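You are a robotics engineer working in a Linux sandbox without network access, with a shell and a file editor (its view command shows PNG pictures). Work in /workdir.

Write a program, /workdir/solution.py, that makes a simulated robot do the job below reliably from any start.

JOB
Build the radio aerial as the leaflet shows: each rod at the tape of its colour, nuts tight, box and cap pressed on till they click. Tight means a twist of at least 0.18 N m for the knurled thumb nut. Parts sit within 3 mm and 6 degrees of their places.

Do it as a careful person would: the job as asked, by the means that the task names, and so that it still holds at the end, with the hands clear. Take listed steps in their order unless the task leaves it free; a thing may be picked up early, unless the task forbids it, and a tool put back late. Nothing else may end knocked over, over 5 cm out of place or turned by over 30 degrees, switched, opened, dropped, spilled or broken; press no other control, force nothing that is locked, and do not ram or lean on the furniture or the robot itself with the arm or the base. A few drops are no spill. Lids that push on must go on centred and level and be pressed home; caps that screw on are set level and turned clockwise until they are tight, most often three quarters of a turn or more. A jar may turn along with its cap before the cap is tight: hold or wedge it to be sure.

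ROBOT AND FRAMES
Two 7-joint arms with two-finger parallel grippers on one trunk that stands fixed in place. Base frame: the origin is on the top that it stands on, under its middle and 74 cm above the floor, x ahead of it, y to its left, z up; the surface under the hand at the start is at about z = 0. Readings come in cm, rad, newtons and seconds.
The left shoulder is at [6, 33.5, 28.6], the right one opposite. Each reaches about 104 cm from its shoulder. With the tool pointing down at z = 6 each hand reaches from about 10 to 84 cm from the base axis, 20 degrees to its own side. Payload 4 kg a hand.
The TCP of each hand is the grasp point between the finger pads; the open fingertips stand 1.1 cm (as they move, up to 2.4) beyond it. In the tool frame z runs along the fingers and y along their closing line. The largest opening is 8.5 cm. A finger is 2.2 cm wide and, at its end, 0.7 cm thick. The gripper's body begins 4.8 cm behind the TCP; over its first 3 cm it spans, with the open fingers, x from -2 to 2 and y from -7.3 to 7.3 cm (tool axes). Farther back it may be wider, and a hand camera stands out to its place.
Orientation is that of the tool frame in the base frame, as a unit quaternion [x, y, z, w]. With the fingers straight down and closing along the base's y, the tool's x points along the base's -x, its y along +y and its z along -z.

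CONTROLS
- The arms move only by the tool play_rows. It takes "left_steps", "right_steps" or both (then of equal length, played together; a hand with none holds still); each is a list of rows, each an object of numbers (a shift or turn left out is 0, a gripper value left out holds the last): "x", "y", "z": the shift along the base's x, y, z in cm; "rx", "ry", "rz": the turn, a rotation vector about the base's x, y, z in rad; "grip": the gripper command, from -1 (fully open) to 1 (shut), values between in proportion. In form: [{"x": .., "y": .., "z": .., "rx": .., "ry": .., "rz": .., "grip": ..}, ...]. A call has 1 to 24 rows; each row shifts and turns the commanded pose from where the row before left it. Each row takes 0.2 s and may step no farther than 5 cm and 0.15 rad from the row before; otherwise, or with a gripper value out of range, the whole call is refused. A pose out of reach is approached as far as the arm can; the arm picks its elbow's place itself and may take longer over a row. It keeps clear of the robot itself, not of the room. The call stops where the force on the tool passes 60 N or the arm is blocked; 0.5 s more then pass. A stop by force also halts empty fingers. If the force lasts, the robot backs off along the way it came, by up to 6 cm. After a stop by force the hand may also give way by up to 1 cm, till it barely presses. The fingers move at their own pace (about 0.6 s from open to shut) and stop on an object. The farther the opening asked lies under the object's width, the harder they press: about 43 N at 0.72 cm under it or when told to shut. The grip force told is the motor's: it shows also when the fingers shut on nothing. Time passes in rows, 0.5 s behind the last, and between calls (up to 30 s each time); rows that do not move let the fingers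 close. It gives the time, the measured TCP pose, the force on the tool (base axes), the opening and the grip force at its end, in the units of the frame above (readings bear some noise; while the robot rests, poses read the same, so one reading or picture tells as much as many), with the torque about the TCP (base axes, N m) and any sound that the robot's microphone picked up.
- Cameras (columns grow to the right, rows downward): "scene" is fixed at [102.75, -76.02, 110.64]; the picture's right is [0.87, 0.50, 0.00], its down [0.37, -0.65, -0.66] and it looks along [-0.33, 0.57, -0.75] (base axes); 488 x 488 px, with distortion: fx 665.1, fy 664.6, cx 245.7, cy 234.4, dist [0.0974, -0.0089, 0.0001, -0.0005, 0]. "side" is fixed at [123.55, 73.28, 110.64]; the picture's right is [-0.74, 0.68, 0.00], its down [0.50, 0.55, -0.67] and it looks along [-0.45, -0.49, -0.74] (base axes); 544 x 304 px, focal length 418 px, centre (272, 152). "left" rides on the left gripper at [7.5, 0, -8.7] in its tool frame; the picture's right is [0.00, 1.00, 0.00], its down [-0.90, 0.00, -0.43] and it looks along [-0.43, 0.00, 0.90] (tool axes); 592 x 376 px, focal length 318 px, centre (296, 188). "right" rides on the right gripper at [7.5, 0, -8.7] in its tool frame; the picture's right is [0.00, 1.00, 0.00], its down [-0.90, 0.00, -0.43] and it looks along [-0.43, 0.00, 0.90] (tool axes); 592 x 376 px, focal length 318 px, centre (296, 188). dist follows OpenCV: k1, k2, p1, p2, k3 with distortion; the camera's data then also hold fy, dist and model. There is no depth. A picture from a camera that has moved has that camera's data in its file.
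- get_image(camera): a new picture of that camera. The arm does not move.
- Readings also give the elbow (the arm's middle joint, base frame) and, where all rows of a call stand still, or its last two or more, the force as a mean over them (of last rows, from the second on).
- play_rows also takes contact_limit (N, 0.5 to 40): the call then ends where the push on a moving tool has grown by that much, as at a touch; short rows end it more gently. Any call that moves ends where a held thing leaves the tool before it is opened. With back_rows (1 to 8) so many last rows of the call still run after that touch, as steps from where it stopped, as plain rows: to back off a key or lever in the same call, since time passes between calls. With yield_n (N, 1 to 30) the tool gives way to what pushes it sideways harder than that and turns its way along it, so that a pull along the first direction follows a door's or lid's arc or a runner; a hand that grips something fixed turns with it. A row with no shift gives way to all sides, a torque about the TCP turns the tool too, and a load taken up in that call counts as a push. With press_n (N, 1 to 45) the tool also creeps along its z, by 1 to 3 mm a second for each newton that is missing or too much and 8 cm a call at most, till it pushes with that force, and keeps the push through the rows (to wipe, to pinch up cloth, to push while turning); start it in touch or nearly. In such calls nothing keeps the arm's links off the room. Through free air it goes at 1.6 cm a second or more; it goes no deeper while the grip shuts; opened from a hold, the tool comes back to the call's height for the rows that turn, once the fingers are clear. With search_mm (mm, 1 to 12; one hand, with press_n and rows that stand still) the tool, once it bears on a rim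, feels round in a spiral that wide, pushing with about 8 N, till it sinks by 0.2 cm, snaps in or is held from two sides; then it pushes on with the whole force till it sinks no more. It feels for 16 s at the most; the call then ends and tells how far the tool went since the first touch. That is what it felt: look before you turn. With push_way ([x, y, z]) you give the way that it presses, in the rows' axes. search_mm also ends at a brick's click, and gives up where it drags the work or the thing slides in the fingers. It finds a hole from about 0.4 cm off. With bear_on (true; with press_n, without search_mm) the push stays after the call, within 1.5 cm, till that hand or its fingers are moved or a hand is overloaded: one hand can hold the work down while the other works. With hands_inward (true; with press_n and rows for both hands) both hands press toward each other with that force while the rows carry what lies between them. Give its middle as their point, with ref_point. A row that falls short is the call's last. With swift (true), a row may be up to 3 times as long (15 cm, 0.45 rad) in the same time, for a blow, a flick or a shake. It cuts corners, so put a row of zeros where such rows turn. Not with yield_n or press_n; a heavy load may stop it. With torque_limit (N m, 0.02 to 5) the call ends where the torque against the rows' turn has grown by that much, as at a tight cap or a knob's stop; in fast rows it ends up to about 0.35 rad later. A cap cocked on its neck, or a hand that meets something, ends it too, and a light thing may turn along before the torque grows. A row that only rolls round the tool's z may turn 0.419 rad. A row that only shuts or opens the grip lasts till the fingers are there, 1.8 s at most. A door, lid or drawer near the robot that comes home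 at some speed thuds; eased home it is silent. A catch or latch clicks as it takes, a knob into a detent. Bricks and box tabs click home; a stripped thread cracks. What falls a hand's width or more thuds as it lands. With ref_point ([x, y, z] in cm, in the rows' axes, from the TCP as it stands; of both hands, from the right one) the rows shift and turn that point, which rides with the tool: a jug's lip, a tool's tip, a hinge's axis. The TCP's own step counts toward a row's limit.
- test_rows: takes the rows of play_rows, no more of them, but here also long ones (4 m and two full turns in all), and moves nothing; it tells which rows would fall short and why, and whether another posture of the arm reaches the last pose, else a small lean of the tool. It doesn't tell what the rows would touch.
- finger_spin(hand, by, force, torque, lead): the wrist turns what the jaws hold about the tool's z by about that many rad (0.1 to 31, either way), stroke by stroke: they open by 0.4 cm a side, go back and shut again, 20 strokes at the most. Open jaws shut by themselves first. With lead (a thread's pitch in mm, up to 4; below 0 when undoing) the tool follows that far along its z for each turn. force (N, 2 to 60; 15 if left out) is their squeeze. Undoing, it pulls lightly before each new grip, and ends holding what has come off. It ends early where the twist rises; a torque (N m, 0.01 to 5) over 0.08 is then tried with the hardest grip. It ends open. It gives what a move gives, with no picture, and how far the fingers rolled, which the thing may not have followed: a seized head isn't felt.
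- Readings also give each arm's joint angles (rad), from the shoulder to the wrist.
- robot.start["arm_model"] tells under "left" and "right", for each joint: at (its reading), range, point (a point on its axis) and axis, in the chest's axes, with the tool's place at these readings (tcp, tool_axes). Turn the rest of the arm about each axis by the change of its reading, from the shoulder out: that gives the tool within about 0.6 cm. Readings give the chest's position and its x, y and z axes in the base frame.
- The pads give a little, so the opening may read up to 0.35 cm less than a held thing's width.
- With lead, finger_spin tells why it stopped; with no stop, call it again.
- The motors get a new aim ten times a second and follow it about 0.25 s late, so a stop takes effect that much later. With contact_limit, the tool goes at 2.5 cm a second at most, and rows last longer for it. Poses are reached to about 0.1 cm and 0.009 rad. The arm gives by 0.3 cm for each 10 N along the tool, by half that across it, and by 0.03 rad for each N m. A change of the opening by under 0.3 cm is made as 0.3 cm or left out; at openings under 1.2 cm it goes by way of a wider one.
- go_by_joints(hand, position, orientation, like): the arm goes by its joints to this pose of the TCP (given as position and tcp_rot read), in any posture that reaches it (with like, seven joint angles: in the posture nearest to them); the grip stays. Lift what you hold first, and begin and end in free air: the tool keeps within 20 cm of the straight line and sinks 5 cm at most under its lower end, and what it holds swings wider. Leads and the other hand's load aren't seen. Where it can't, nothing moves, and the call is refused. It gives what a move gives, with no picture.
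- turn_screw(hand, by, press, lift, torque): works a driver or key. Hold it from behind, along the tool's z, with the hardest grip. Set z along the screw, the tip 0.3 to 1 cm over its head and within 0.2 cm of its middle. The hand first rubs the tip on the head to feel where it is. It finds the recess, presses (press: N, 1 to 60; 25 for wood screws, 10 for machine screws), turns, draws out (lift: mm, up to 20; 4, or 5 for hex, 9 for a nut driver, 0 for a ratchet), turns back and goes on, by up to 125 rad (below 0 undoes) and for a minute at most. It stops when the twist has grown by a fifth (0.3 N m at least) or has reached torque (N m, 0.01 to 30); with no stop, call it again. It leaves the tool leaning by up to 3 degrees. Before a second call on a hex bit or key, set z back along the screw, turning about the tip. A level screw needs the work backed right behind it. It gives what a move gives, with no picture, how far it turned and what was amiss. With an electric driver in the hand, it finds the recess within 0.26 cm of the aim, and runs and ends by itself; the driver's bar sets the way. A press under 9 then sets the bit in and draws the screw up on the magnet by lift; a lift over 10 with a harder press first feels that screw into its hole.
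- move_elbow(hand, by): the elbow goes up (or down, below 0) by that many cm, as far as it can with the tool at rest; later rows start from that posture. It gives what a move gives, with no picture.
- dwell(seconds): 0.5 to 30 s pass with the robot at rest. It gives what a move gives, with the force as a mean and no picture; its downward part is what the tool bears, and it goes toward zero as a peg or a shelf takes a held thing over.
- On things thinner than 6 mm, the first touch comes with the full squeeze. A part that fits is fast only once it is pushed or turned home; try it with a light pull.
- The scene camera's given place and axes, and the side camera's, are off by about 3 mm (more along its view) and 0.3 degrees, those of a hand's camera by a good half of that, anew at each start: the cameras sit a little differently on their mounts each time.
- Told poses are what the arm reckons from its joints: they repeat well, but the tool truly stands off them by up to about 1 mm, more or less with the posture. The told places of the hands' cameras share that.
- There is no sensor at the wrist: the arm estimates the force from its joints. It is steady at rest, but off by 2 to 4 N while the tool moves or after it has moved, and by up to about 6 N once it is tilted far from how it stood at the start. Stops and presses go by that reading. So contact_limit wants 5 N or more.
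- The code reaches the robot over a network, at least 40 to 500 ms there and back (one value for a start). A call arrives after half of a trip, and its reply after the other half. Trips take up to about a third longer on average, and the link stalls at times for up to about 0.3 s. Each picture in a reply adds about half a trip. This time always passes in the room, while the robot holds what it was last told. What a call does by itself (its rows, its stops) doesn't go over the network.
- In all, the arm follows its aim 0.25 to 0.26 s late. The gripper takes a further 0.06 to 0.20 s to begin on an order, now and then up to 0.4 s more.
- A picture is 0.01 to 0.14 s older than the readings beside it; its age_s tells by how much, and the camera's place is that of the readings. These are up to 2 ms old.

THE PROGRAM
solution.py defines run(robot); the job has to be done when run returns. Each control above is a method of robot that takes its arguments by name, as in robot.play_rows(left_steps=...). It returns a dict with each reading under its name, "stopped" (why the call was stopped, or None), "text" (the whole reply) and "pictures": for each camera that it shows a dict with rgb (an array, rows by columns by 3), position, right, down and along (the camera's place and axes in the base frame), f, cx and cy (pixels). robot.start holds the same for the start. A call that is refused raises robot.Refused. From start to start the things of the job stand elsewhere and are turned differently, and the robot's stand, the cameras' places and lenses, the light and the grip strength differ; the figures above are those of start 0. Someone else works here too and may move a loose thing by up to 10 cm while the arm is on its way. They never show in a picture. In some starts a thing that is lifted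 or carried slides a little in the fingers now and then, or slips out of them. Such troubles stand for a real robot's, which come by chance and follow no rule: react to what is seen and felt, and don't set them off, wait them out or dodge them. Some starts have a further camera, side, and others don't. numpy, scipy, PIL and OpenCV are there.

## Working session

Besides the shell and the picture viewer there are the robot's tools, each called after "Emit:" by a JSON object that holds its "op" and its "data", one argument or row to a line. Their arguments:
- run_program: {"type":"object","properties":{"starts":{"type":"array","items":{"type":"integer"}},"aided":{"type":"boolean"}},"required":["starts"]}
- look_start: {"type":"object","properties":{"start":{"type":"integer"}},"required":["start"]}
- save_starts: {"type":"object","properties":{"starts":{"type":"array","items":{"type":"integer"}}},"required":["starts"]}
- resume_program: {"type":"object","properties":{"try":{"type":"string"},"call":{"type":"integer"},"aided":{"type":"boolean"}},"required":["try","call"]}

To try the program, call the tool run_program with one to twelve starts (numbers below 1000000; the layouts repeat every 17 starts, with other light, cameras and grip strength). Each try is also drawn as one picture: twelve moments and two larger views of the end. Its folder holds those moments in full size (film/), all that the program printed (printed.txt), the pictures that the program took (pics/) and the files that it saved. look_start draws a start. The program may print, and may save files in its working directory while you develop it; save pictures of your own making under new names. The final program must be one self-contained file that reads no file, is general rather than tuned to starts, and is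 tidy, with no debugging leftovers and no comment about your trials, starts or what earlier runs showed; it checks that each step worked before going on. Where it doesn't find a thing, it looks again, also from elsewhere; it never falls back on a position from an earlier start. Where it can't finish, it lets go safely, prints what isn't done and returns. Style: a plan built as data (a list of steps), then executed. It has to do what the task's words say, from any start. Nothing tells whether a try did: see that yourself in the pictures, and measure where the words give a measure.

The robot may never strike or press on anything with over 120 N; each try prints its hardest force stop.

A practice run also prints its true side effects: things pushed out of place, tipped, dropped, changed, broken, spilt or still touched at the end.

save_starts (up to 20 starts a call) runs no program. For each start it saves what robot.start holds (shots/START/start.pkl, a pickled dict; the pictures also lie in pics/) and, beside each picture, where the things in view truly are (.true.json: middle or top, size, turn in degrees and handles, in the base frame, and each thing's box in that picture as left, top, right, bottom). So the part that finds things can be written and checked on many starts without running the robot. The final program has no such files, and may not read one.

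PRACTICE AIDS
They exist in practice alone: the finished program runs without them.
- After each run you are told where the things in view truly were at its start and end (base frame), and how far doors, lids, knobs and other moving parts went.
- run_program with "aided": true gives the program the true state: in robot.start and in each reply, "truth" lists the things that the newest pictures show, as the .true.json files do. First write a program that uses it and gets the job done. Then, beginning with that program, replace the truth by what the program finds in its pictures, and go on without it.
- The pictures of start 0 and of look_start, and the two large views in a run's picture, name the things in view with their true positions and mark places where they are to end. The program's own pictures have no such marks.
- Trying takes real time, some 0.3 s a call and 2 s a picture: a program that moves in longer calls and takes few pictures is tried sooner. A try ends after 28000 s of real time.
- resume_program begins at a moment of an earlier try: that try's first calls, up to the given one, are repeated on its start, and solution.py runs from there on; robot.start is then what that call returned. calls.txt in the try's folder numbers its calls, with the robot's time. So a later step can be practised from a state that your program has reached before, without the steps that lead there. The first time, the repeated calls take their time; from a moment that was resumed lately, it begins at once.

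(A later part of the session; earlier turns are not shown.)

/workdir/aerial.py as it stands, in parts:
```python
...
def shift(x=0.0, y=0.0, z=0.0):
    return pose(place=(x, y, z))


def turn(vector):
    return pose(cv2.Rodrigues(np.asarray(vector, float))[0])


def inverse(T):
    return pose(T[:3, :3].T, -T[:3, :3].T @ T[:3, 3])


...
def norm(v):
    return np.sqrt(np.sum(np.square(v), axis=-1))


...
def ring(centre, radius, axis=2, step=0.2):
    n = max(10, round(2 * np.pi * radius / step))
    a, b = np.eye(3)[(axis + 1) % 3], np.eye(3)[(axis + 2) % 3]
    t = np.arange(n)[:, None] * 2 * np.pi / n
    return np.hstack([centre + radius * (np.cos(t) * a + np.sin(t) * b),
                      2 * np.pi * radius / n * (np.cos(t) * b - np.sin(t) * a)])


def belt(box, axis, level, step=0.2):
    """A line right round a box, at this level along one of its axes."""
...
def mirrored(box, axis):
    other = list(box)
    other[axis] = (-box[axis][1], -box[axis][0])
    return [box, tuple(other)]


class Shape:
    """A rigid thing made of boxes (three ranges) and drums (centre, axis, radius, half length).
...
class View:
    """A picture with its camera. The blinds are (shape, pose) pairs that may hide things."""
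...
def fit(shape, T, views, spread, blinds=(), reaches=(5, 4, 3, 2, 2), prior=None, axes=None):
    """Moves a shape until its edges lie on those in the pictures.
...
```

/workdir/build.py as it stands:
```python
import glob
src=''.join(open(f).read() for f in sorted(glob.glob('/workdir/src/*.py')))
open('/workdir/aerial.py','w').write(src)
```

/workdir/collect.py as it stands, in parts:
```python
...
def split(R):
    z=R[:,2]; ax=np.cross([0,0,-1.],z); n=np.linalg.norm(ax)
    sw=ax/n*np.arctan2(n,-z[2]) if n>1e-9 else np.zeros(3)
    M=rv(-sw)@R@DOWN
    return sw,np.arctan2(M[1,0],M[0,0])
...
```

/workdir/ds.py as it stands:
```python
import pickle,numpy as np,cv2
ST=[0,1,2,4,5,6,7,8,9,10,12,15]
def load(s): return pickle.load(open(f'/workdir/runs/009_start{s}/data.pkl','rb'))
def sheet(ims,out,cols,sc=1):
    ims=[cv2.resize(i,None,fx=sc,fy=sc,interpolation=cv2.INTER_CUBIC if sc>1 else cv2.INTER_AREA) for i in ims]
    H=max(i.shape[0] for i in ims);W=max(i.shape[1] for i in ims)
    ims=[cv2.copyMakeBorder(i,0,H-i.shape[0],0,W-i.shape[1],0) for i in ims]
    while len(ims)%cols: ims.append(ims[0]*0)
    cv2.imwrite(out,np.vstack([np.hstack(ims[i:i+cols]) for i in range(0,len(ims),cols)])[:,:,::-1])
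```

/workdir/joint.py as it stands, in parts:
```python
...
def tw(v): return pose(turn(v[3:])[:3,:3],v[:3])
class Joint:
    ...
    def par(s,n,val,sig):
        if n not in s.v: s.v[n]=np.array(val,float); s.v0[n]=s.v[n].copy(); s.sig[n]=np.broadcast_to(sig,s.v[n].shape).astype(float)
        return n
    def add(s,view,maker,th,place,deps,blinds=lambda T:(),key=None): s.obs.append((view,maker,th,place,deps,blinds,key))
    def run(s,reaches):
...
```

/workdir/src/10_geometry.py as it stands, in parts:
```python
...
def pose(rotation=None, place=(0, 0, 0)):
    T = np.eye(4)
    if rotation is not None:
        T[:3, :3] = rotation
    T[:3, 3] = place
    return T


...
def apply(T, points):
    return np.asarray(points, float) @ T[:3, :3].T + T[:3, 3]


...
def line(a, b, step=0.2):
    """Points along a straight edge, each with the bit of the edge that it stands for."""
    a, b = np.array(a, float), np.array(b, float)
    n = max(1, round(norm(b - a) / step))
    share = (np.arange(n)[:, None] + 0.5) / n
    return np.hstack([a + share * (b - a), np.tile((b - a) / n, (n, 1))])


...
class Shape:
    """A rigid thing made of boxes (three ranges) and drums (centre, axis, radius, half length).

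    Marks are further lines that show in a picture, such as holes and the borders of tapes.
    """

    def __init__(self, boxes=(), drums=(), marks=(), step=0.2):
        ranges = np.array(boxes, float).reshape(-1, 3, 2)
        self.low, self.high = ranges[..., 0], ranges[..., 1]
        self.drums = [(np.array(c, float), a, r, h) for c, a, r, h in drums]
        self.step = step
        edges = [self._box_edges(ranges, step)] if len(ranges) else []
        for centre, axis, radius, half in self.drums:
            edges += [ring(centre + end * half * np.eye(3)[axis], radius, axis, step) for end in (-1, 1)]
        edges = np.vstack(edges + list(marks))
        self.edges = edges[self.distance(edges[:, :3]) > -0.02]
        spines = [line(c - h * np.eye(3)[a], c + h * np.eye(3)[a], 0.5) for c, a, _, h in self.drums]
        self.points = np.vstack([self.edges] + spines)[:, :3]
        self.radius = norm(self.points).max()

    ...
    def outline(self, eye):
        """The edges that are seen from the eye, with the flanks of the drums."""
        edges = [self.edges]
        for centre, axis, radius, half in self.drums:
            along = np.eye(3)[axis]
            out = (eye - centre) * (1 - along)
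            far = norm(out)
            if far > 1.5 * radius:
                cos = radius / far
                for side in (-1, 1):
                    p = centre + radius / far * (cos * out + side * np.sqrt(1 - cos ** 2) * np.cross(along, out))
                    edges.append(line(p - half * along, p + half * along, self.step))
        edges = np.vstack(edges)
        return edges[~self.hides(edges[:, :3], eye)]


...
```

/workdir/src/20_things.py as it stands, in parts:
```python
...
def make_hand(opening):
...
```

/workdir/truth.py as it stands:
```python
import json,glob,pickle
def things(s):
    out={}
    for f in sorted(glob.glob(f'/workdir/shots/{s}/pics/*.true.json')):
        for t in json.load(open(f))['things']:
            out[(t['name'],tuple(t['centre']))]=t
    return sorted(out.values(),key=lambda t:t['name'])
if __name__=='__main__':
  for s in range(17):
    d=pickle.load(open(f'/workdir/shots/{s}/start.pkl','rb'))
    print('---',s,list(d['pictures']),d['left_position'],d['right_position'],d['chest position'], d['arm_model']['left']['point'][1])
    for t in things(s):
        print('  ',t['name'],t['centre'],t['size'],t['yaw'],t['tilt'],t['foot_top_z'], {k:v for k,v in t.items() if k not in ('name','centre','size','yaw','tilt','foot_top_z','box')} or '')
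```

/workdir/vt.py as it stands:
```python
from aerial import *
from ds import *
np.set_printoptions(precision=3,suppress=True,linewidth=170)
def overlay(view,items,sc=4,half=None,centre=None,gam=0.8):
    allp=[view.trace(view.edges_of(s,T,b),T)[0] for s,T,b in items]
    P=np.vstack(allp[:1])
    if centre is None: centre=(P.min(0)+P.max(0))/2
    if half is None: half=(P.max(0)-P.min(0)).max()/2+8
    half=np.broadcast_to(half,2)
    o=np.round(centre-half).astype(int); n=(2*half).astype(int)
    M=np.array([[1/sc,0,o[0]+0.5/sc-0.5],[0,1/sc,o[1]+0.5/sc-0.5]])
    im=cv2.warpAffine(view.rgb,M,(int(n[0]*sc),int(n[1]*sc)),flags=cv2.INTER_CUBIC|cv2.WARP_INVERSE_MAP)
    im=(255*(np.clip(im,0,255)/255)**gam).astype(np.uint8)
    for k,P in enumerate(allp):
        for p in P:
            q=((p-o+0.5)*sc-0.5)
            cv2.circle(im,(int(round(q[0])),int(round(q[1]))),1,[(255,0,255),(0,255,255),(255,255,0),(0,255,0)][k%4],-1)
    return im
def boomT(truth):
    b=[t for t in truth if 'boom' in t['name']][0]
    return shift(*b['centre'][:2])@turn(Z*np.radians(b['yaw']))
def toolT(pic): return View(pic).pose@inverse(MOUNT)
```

```bash
cd /workdir; cat > cal2.py <<'E'
from joint import *
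import sys
cal=pickle.load(open('cal1.pkl','rb'))
def saddle(t):
    hx,hy,z0,z1,z2,z3,li,wi,r=t
    return Shape([((-hx,hx),(-hy,hy),(z1,z2))]+mirrored(((-hx,hx),(li,hy),(z0,z1)),1)+mirrored(((wi,hx),(-hy,hy),(z2,z3)),0),marks=[ring((0,0,z),r,step=.21) for z in(z1,z2)],step=.21)
def nut(t):
    r,z0,z1,hr,hz=t
    return Shape(drums=[((0,0,(z0+z1)/2),2,r,(z1-z0)/2)],marks=[ring((0,0,hz),hr)],step=.21)
def cap(t):
    r,z0,z1,r2,z2=t
    return Shape(drums=[((0,0,(z0+z1)/2),2,r,(z1-z0)/2),((0,0,(z2+z1)/2),2,r2,(z2-z1)/2)],step=.21)
def box(t):
    hx,hy,z0,z1,z2,z3,li,r,zt,rx,ry=t; body=((-hx,hx),(-hy,hy),(z1,z3))
    return Shape([body]+mirrored(((-hx,hx),(li,hy),(z0,z1)),1),[((0,0,(z3+zt)/2),2,r,(zt-z3)/2)],[belt(body,2,z1,.21),belt(body,2,z2,.21)],step=.21)
def rod(L):
    def mk(t):
        hx,hy,hz,r,tr,tl,te,hr=t
        return Shape([((-hx,hx),(-hy,hy),(-hz,hz))],[((0,0,0),1,r,L/2-0.3)]+[((0,e*(L/2+te-tl/2),0),1,tr,tl/2) for e in(-1,1)],[ring((0,0,z),hr,step=.21) for z in(-hz,hz)],step=.21)
    return mk
def truthT(t,v,sh):
    c=t['centre']; y=np.radians(t['yaw']); tl=np.radians(t['tilt'])
    if t['tilt']==0: return shift(*c)@turn(Z*y)
    best=None
    for a in np.arange(0,6.28,0.15):
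      for e in ([X] if t['tilt']>60 or 'rod' in t['name'][-3:] else [X,Y,X+Y,X-Y]) if 'rod' not in t['name'][-3:] else [Y]:
        T=shift(*c)@turn(Z*a)@turn(e/norm(e)*tl)
        f=fit(sh,T,[v],[.2]*3+[.05]*3,reaches=(4,))
        if best is None or f.share>best.share: best=f
    return best.pose
j=Joint()
j.par('saddle',[1.3,1.8,-1.1,-.3,.45,1.1,1.1,.8,.4],[.01,.01,.01,.2,.2,.01,.2,.2,.1])
j.par('nut',[1.33,-.4,.65,.3,.7],[.03,.2,.2,.1,.02]); j.par('cap',[1.13,-.95,.65,1.2,.95],[.1,.02,.2,.02,.02])
j.par('box',[2,1.8,-2.5,-1.7,-.7,1.1,1.1,.75,2.5,0,0],[.02,.02,.02,.3,.3,.3,.2,.1,.05,.1,.1])
j.par('rod',[.7,2,.55,.45,.55,3,0,.4],[.02,.2,.02,.1,.1,.5,.2,.1])
MK=dict(saddle=saddle,nut=nut,cap=cap,box=box); inits={}
for s in ST:
    d=load(s)
    for i,l in enumerate(d['log']):
        T=toolT(l['pic']); c=cal[f"C{s}{l['hand']}"]; H=make_hand(l['width']); H.low,H.high,H.drums=H.low[:9],H.high[:9],[]
        v=View(l['pic'],T@MOUNT@tw(c)@inverse(MOUNT)@inverse(T),[(H,T)])
        if l['tag']=='part':
            t=l['part']; k=t['name'].split()[-1]; key=(s,tuple(t['centre']))
            if k in('saddle','nut') and t['tilt']: continue
            if key not in inits: inits[key]=truthT(t,v,MK[k](j.v[k]))
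            P=inits[key]; a=j.par(f'P{s}_{i}',np.zeros(3),[.1,.1,.04]); b=j.par(f'R{key}',np.zeros(3),[.003,.003,.02] if t['tilt']==0 else .1)
            j.add(v,MK[k],k,lambda p,P=P,a=a,b=b:at(turn(p[b])@P,P[:3,3]+p[a]),[a,b])
        if l['tag']=='rack':
            for t in d['start']['truth']:
                if t['name'].endswith(' rod'):
                    P=shift(*t['centre'])@turn(Z*np.radians(t['yaw']))@turn(Y*np.radians(-15)); a=j.par(f"P{s}{t['name']}",np.zeros(6),[.1,.1,.04,.003,.003,.003])
                    j.add(v,rod(t['size'][1]),'rod',lambda p,P=P,a=a:at(turn(p[a][3:])@P,P[:3,3]+p[a][:3]),[a],key=t['size'][1])
j.run([6,5,4,3,2,2])
for k in('saddle','nut','cap','box','rod'): print(k,j.v[k])
ims=[]
for k,n in(('saddle',3),('nut',3),('cap',2),('box',4)):
    o=[o for o in j.obs if o[2]==k]
    for o in o[::len(o)//n][:n] if k!='cap' else [o[0],o[20]]: ims.append(cv2.resize(overlay(o[0],[(o[1](j.v[k]),o[3](j.v),())],5),(370,370),interpolation=cv2.INTER_AREA))
sheet(ims,'view/a.png',4)
o=[o for o in j.obs if o[2]=='rod'][4:8]
sheet([overlay(o[0][0],[(a[1](j.v['rod']),a[3](j.v),()) for a in o],3,(170,180),np.array([300,180]))],'view/b.png',1)
E
time python3 cal2.py
```

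```text
reach 6 med 0.402 in 0.692
reach 5 med 0.31 in 0.759
reach 4 med 0.254 in 0.795
reach 3 med 0.21 in 0.826
reach 2 med 0.186 in 0.856
reach 2 med 0.183 in 0.859
saddle [ 1.294  1.788 -1.075 -0.283  0.47   1.066  1.075  0.887  0.358]
nut [1.288 0.61  0.611 0.283 0.679]
cap [ 1.162 -0.906  0.896  1.159  0.902]
box [ 1.983  1.764 -2.5   -1.742 -0.759  1.052  1.763  0.612  2.524  0.     0.   ]
rod [ 0.717  1.987  0.425  0.342  0.527  2.932 -0.123  0.335]
real	0m17.449s
user	0m16.935s
sys	0m0.634s
```

View /workdir/view/a.png

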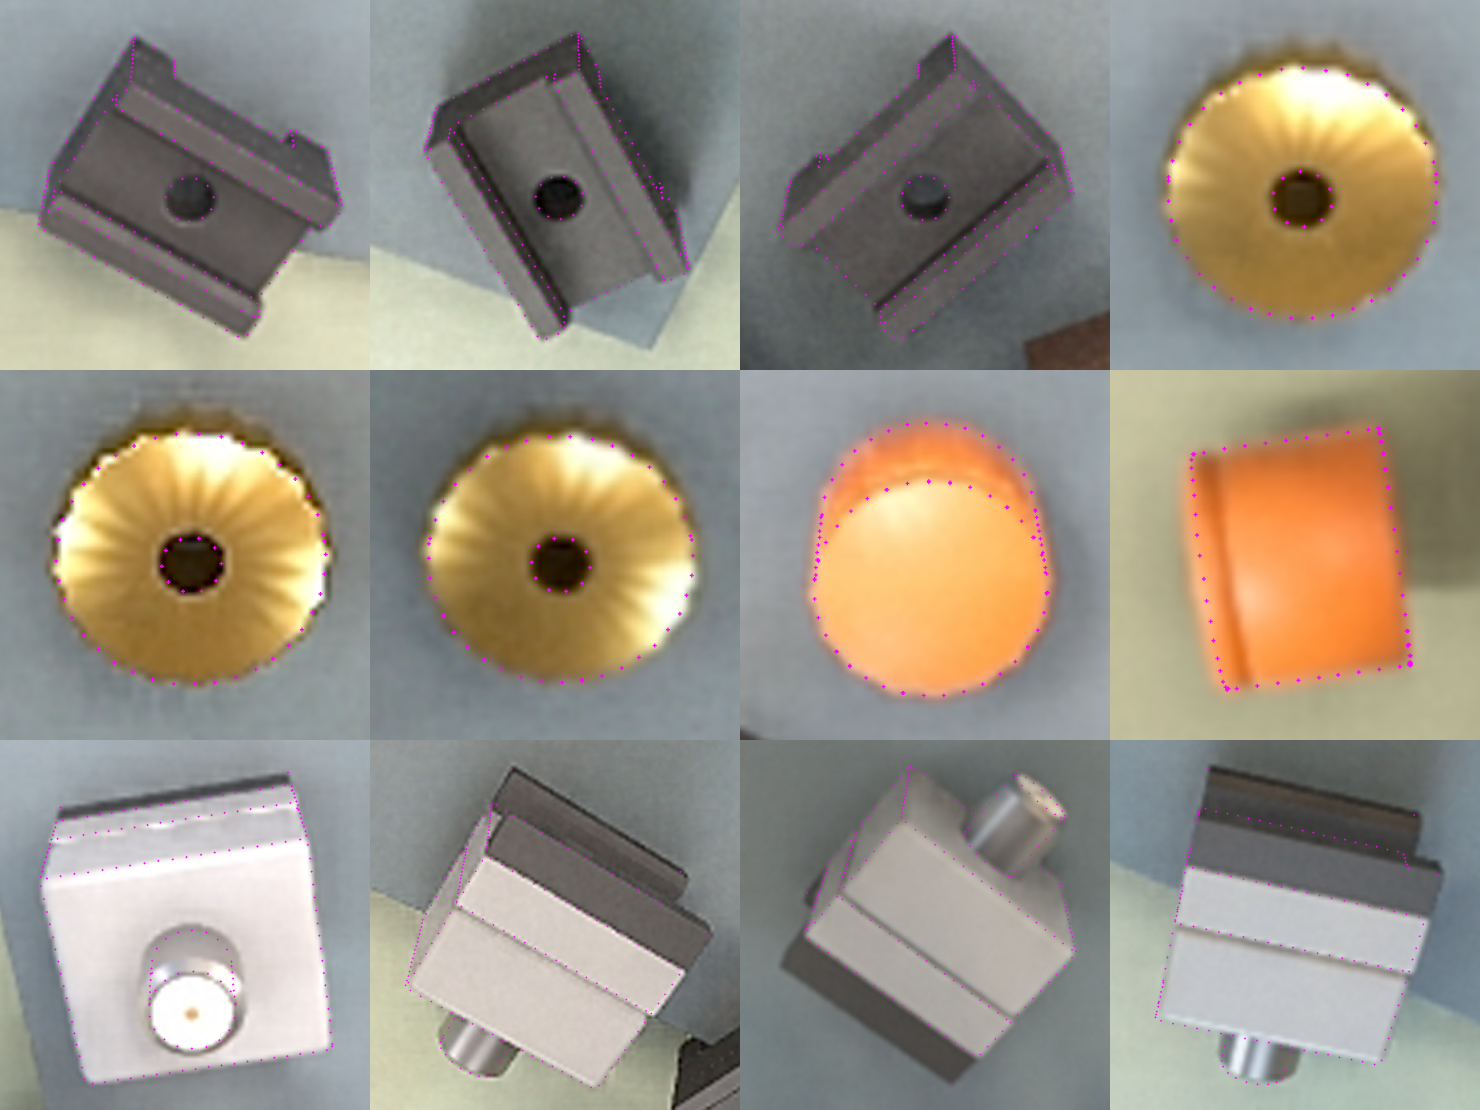

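View /workdir/view/b.png

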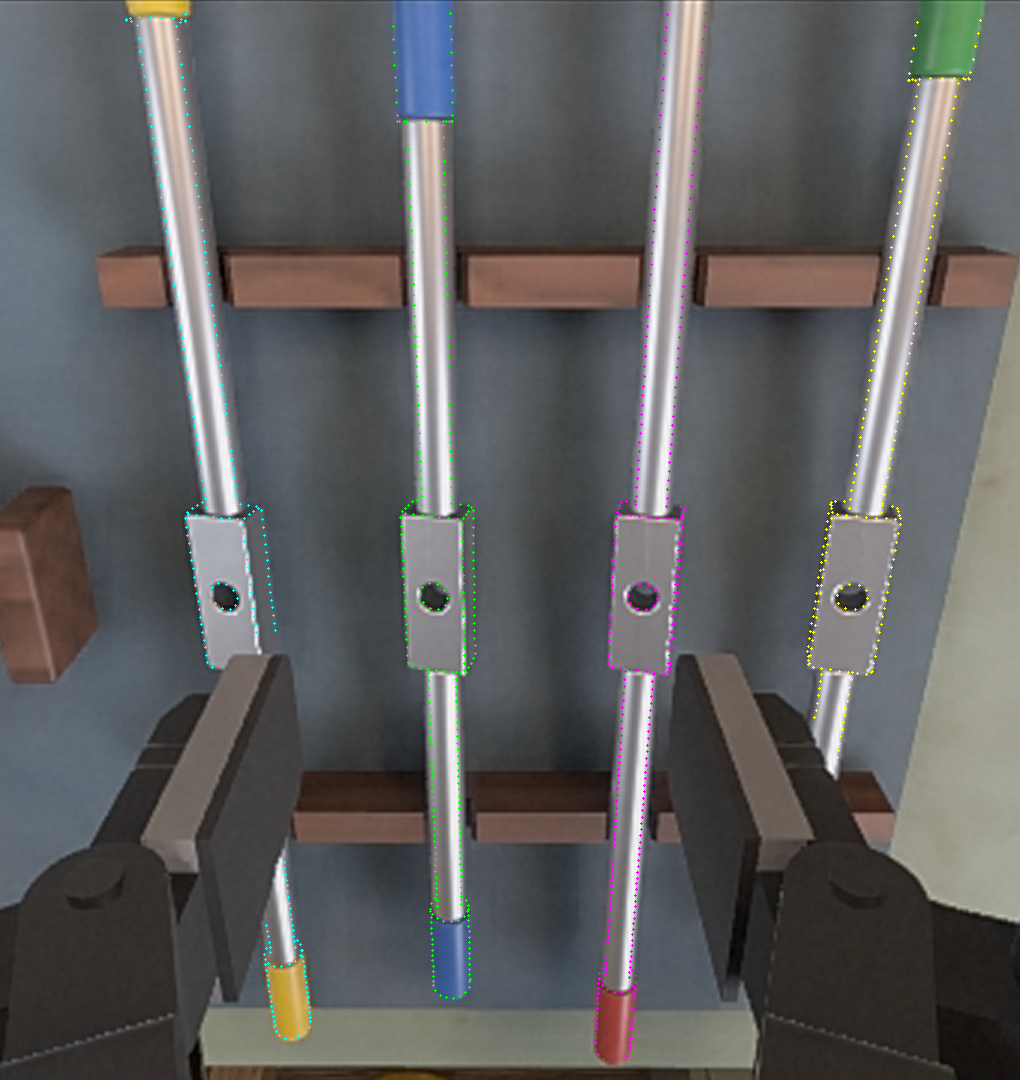

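```bash
cd /workdir; python3 - <<'E'
import re
p='src/10_geometry.py'; s=open(p).read()
s=s.replace('''    Marks are further lines that show in a picture, such as holes and the borders of tapes.
    """

    def __init__(self, boxes=(), drums=(), marks=(), step=0.2):''','''    Marks are further lines that show in a picture, such as holes and the borders of tapes. Shiny
    drums mirror the room, so their edges are not looked for.
    """

    def __init__(self, boxes=(), drums=(), marks=(), shiny=(), step=0.2):''')
s=s.replace('''        self.drums = [(np.array(c, float), a, r, h) for c, a, r, h in drums]
''','''        self.drums = [(np.array(c, float), a, r, h) for c, a, r, h in list(drums) + list(shiny)]
        self.matt = self.drums[:len(drums)]
''')
s=s.replace('''        for centre, axis, radius, half in self.drums:
            edges +=''','''        for centre, axis, radius, half in self.matt:
            edges +=''')
s=s.replace('''        edges = [self.edges]
        for centre, axis, radius, half in self.drums:''','''        edges = [self.edges]
        for centre, axis, radius, half in self.matt:''')
s=s.replace('''        spines = [line(c - h * np.eye(3)[a], c + h * np.eye(3)[a], 0.5) for c, a, _, h in self.drums]
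        self.points = np.vstack([self.edges] + spines)[:, :3]
''','''        hoops = [ring(c + level * np.eye(3)[a], r, a, 2 * step) for c, a, r, h in self.drums
                 for level in np.linspace(-h, h, 2 + int(2 * h / max(r, 0.7)))]
        self.points = np.vstack([self.edges] + hoops)[:, :3]
''')
open(p,'w').write(s)
E
cat > src/20_things.py <<'E'


# ---------------------------------------------------------------- the things of the job

BOARD_TOP, BOOM_TOP, STUD_TOP = 0.9, 4.5, 8.1
BOARD_HALF = np.array([43.0, 16.0])
STUDS = (-17.0, -7.0, 5.0, 17.0)
TAPES = (-14.8, -9.2, 2.8, 14.8)
PIN = -1.0


def make_boom():
    bar = ((-20, 20), (-0.975, 0.975), (2.55, BOOM_TOP - 0.05))
    studs = [((u, 0, 6.2), 2, 0.29, 1.8) for u in STUDS]
    tapes = [belt(bar, 0, u + side * 0.66) for u in TAPES for side in (-1, 1)]
    return Shape([bar], studs + [((PIN, 0, 4.78), 2, 0.49, 0.34)], tapes)


def make_cradle():
    blocks = [((u - 1.1, u + 1.1), v, (BOARD_TOP, 4.08)) for u in (-12, 11) for v in ((-3, -1.1), (1.1, 3))]
    return Shape(blocks + mirrored(((20.15, 21.25), (-1.95, 1.95), (BOARD_TOP, 3.65)), 0), step=0.4)


def make_saddle():
    plate = ((-1.295, 1.295), (-1.79, 1.79), (-0.29, 0.47))
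    legs = mirrored((plate[0], (1.07, 1.79), (-1.08, -0.29)), 1)
    walls = mirrored(((0.78, 1.295), plate[1], (0.47, 1.08)), 0)
    return Shape([plate] + legs + walls, marks=[ring((0, 0, z), 0.36, step=0.1) for z in plate[2]])


def make_rod(length):
    block = ((-0.7, 0.7), (-1.99, 1.99), (-0.54, 0.54))
    tips = [((0, end * (length / 2 - 1.56), 0), 1, 0.53, 1.47) for end in (-1, 1)]
    holes = [ring((0, 0, z), 0.345, step=0.1) for z in block[2]]
    return Shape([block], tips, holes, shiny=[((0, 0, 0), 1, 0.45, length / 2 - 0.3)])


def make_nut():
    return Shape(drums=[((0, 0, 0.16), 2, 1.3, 0.46)], marks=[ring((0, 0, z), 0.285, step=0.1) for z in (-0.7, 0.68)],
                 shiny=[((0, 0, -0.5), 2, 0.65, 0.2)])


def make_box():
    body = ((-1.98, 1.98), (-1.77, 1.77), (-1.73, 1.05))
    rails = mirrored((body[0], (1.07, 1.77), (-2.49, -1.73)), 1)
    marks = [belt(body, 2, -1.73), belt(body, 2, -0.76), ring((0, 0, 2.5), 0.6)]
    return Shape([body] + rails, [((0, 0, 1.72), 2, 0.74, 0.67)], marks)


def make_cap():
    return Shape(drums=[((0, 0, 0), 2, 1.165, 0.91)])


def fingertip(opening):
    """How far the fingertips stand beyond the TCP."""
    return float(np.sqrt(5.75 ** 2 - (opening / 2 - 0.55) ** 2)) - 3.3


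def make_pads(opening):
    """The lines of the finger pads that the hand's own camera sees."""
    w, t = opening / 2, fingertip(opening)
    lines = [((1.075, 0.157, -3.6), (1.075, 0.157, -0.6)), ((1.075, 0.675, -3.6), (1.075, 0.675, -0.6)),
             ((1.075, 0.2, -3.711), (1.075, 0.6, -3.711)), ((0.92, 0.15, -0.062), (0.92, 0.6, -0.062)),
             ((-1.128, 0.012, -3.4), (-1.128, 0.012, -0.6))]
    return Shape(marks=[line(*(np.array(ends) + (0, w, t)) * (1, side, 1), 0.08) for ends in lines for side in (-1, 1)])


def make_hand(opening, whole=True):
    """The fingers and their links; if whole, also the camera and the wrist."""
    w, t = opening / 2, fingertip(opening)
    knuckles = max(6.2, w + 3.1)
    boxes = (mirrored(((-1.1, 1.1), (w, w + 0.72), (t - 3.8, t)), 1)
             + mirrored(((-0.7, 0.7), (w + 0.7, w + 1.4), (t - 3.8, t - 1.0)), 1)
             + mirrored(((-1.9, 1.9), (w + 0.1, w + 1.6), (t - 7.0, t - 3.8)), 1)
             + mirrored(((-1.4, 1.4), (w + 0.1, w + 3.1), (t - 7.0, t - 4.5)), 1)
             + [((-2, 2), (-knuckles, knuckles), (-9.5, t - 6.8))])
    if not whole:
        return Shape(boxes, step=5)
    boxes += [((5.5, 10.5), (-2, 2), (-12, -7.2)), ((-5.5, 9), (-5, 5), (-18, -11.5))]
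    return Shape(boxes, shiny=[((0, 0, -21), 2, 4.7, 14.6)], step=0.5)


MOUNT = pose(np.array([[0, -0.9027, -0.4303], [1, 0, 0], [0, -0.4303, 0.9027]]), (7.5, 0, -8.7))
E
python3 build.py; cat > t2.py <<'E'
from joint import *
import time
cal=pickle.load(open('cal1.pkl','rb'))
BO,CR=make_boom(),make_cradle()
def padcal(l,A=np.eye(4),reaches=(10,7,5,3,2,2)):
    v=View(l['pic']); T=v.pose@inverse(MOUNT)
    f=fit(make_pads(l['width']),T@A,[v],[.15,.15,.3,.002,.002,.002],prior=T,axes=v.pose,reaches=reaches)
    return inverse(T)@f.pose,f
errs=[];berr=[]
t0=time.time()
for s in ST:
    d=load(s); B=boomT(d['start']['truth'])
    for h in('left','right'):
        ref=MOUNT@inverse(tw(cal[f'C{s}{h}']))@inverse(MOUNT); out=[]
        for l in [dict(pic=d['start']['pictures'][h],width=d['start'][h+'_gripper_width'])]+[l for l in d['log'] if l['hand']==h][:7]:
            A,f=padcal(l); e=apply(A,[0,0,2])-apply(ref,[0,0,2]); errs.append([l['width'],*e,f.share])
errs=np.array(errs); print('time',(time.time()-t0)/len(errs))
for w in(8.5,5.5,5,3):
    e=errs[abs(errs[:,0]-w)<.2]; print(w,len(e),'mean',e[:,1:].mean(0),'std',e[:,1:].std(0),'max',abs(e[:,1:4]).max(0),e[:,4].min())
print(errs[np.abs(errs[:,1:4]).max(1)>0.08])
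E
python3 t2.py
```

```text
time 0.016452393361500332
8.5 84 mean [ 0.033  0.018 -0.035  0.867] std [0.085 0.053 0.166 0.145] max [0.284 0.178 0.608] 0.44836792399749525
5.5 36 mean [ 0.001 -0.001  0.014  0.935] std [0.005 0.002 0.074 0.033] max [0.012 0.008 0.449] 0.8469796337832852
5 12 mean [ 0.     0.002 -0.033  0.911] std [0.006 0.003 0.129 0.044] max [0.011 0.007 0.461] 0.7980682575149646
3 36 mean [ 0.004  0.001 -0.027  0.924] std [0.018 0.003 0.105 0.041] max [0.08  0.007 0.455] 0.8034404349987477
[[ 8.52   0.011  0.007 -0.547  0.767]
 [ 8.52   0.01   0.007 -0.392  0.813]
 [ 8.52   0.009  0.008 -0.608  0.783]
 [ 3.04  -0.011  0.006 -0.451  0.803]
 [ 3.04  -0.008  0.007 -0.455  0.827]
 [ 5.03   0.007  0.007 -0.461  0.798]
 [ 3.03   0.08  -0.002 -0.063  0.89 ]
 [ 8.51   0.282  0.178 -0.279  0.474]
 [ 8.51   0.284  0.177 -0.456  0.498]
 [ 8.51   0.283  0.178 -0.286  0.448]
 [ 8.51  -0.008 -0.004  0.451  0.789]
 [ 8.51  -0.008 -0.006  0.491  0.796]
 [ 8.51  -0.005 -0.005  0.447  0.835]
 [ 5.47   0.007 -0.001  0.449  0.847]
 [ 8.53   0.283  0.175 -0.26   0.463]
 [ 8.53   0.281  0.175 -0.259  0.492]
 [ 8.53   0.28   0.172 -0.257  0.457]
 [ 8.51   0.263  0.159 -0.385  0.472]
 [ 8.51   0.259  0.159 -0.386  0.481]
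 [ 8.51   0.261  0.168 -0.249  0.449]]
```

```bash
cd /workdir; cat > t2.py <<'E'
from joint import *
import time
cal=pickle.load(open('cal1.pkl','rb'))
BO,CR=make_boom(),make_cradle()
def padcal(l):
    v=View(l['pic']); T=v.pose@inverse(MOUNT); P=make_pads(l['width'])
    fs=[fit(P,at(T,T[:3,3]+v.pose[:3,:3]@o),[v],[.15,.15,.3,.002,.002,.002],prior=T,axes=v.pose,reaches=(6,4,3,2,2)) for o in itertools.product((-.2,0,.2),(-.15,.15),(-.6,-.2,.2,.6))]
    f=max(fs,key=lambda f:f.share)
    return inverse(T)@f.pose,f
errs=[];berr=[]; CAL={}
t0=time.time()
for s in ST:
    d=load(s); B=boomT(d['start']['truth'])
    for h in('left','right'):
        ref=MOUNT@inverse(tw(cal[f'C{s}{h}']))@inverse(MOUNT); out=[]
        ls=[l for l in d['log'] if l['hand']==h]
        for l in [dict(pic=d['start']['pictures'][h],width=d['start'][h+'_gripper_width']),ls[3]]:
            A,f=padcal(l); e=apply(A,[0,0,2])-apply(ref,[0,0,2]); errs.append([l['width'],*e,f.share,s])
        CAL[s,h]=A
        for l in ls:
            if l['tag']=='boom':
                T=toolT(l['pic']); v=View(l['pic'],T@inverse(A)@inverse(T),[(make_hand(l['width'],False),T)])
                f=fit(BO,B,[v],[1,1,1,.002,.002,.05],[(CR,B)])
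                g=fit(BO,B,[v],[1,1,.02,.002,.002,.05],[(CR,B)])
                u=apply(inverse(B),T[:3,3])[0]; p=[u,0,8]
                berr.append([*(apply(inverse(B)@f.pose,p)-p),*(apply(inverse(B)@g.pose,p)-p),f.share,s,u])
errs=np.array(errs); print('time',(time.time()-t0)/len(errs))
for w in(8.5,3):
    e=errs[abs(errs[:,0]-w)<.2]; print(w,len(e),'mean',e[:,1:].mean(0),'std',e[:,1:].std(0),'max',abs(e[:,1:4]).max(0),e[:,4].min())
print(errs[np.abs(errs[:,1:4]).max(1)>0.08])
b=np.array(berr); print(b.mean(0),b.std(0)); print(b[:16])
pickle.dump(CAL,open('padcal.pkl','wb'))
E
python3 t2.py
```

```text
time 0.3404468546311061
8.5 24 mean [ 0.007 -0.001  0.001  0.92   6.583] std [0.015 0.003 0.02  0.034 4.329] max [0.042 0.005 0.058] 0.8422225094461034
3 24 mean [ 0.004  0.    -0.003  0.936  6.583] std [0.022 0.003 0.023 0.026 4.329] max [0.08  0.006 0.063] 0.8889554436890496
[[ 3.03   0.08  -0.002 -0.063  0.89   2.   ]]
[-0.01  -0.    -0.018 -0.012 -0.002 -0.01   0.809  6.583  1.745] [ 0.113  0.086  0.116  0.106  0.086  0.022  0.052  4.329 14.243]
[[  0.083  -0.044  -0.332  -0.08   -0.041  -0.023   0.896   0.     13.994]
 [ -0.132  -0.016   0.066  -0.146  -0.032   0.024   0.828   0.     16.959]
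 [  0.014  -0.056  -0.01    0.016  -0.056  -0.001   0.782   0.     -6.893]
 [  0.046  -0.088  -0.074   0.039  -0.083  -0.059   0.735   0.    -16.914]
 [  0.056  -0.13    0.087   0.084  -0.13    0.019   0.93    1.     13.927]
 [ -0.015  -0.07    0.012  -0.02   -0.073   0.004   0.8     1.     17.136]
 [ -0.057   0.146  -0.042  -0.049   0.145  -0.008   0.797   1.     -7.016]
 [ -0.037   0.113  -0.068  -0.043   0.12   -0.052   0.79    1.    -17.042]
 [ -0.137  -0.05    0.463   0.023  -0.058   0.016   0.803   2.     14.005]
 [ -0.01    0.057   0.04   -0.018   0.05    0.024   0.777   2.     17.035]
 [ -0.227  -0.067  -0.066  -0.215  -0.068  -0.021   0.803   2.     -7.186]
 [ -0.171  -0.041   0.022  -0.164  -0.045   0.014   0.692   2.    -17.092]
 [  0.021  -0.053   0.042   0.037  -0.052   0.      0.886   4.     14.053]
 [ -0.036   0.045   0.037  -0.049   0.038   0.016   0.809   4.     16.972]
 [ -0.095  -0.008   0.004  -0.095  -0.008   0.005   0.792   4.     -7.184]
 [ -0.114   0.022  -0.     -0.107   0.017  -0.011   0.815   4.    -17.099]]
```

```bash
cd /workdir; python3 - <<'E'
from vt import *
import truth
CAL=pickle.load(open('padcal.pkl','rb'))
ims=[]
def leaf(t):
    c=t['centre']; return shift(c[0],c[1],0)@turn(Z*np.radians(t['yaw']))@shift(0,-9.65,0)@turn(X*np.radians(-26.8))
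LF=Shape([((-21,21),(0,0.2),(0,29.7))],step=0.6)
RK=Shape([((22.8,42.4),(v-0.5,v+0.5),(0.9,2.9)) for v in(-7.3,7.3)],step=.3)
BD=Shape([((-43,43),(-16,16),(0,0.9))],step=1)
for s,src in((0,'scene'),(1,'scene'),(0,6),(0,1),(8,4),(8,1)):
    d=load(s); t=[t for t in d['start']['truth'] if 'leaflet' in t['name']][0]; B=boomT(d['start']['truth'])
    if src=='scene': v=View(d['start']['pictures']['scene'])
    else:
        l=d['log'][src]; T=toolT(l['pic']); v=View(l['pic'],T@inverse(CAL[s,l['hand']])@inverse(T))
    ims.append(overlay(v,[(BD,B,()),(LF,leaf(t),()),(RK,B,())],1.3,(296,200),np.array([296,188]),1))
sheet(ims,'view/a.png',2)
E
```

```text
(no output)
```

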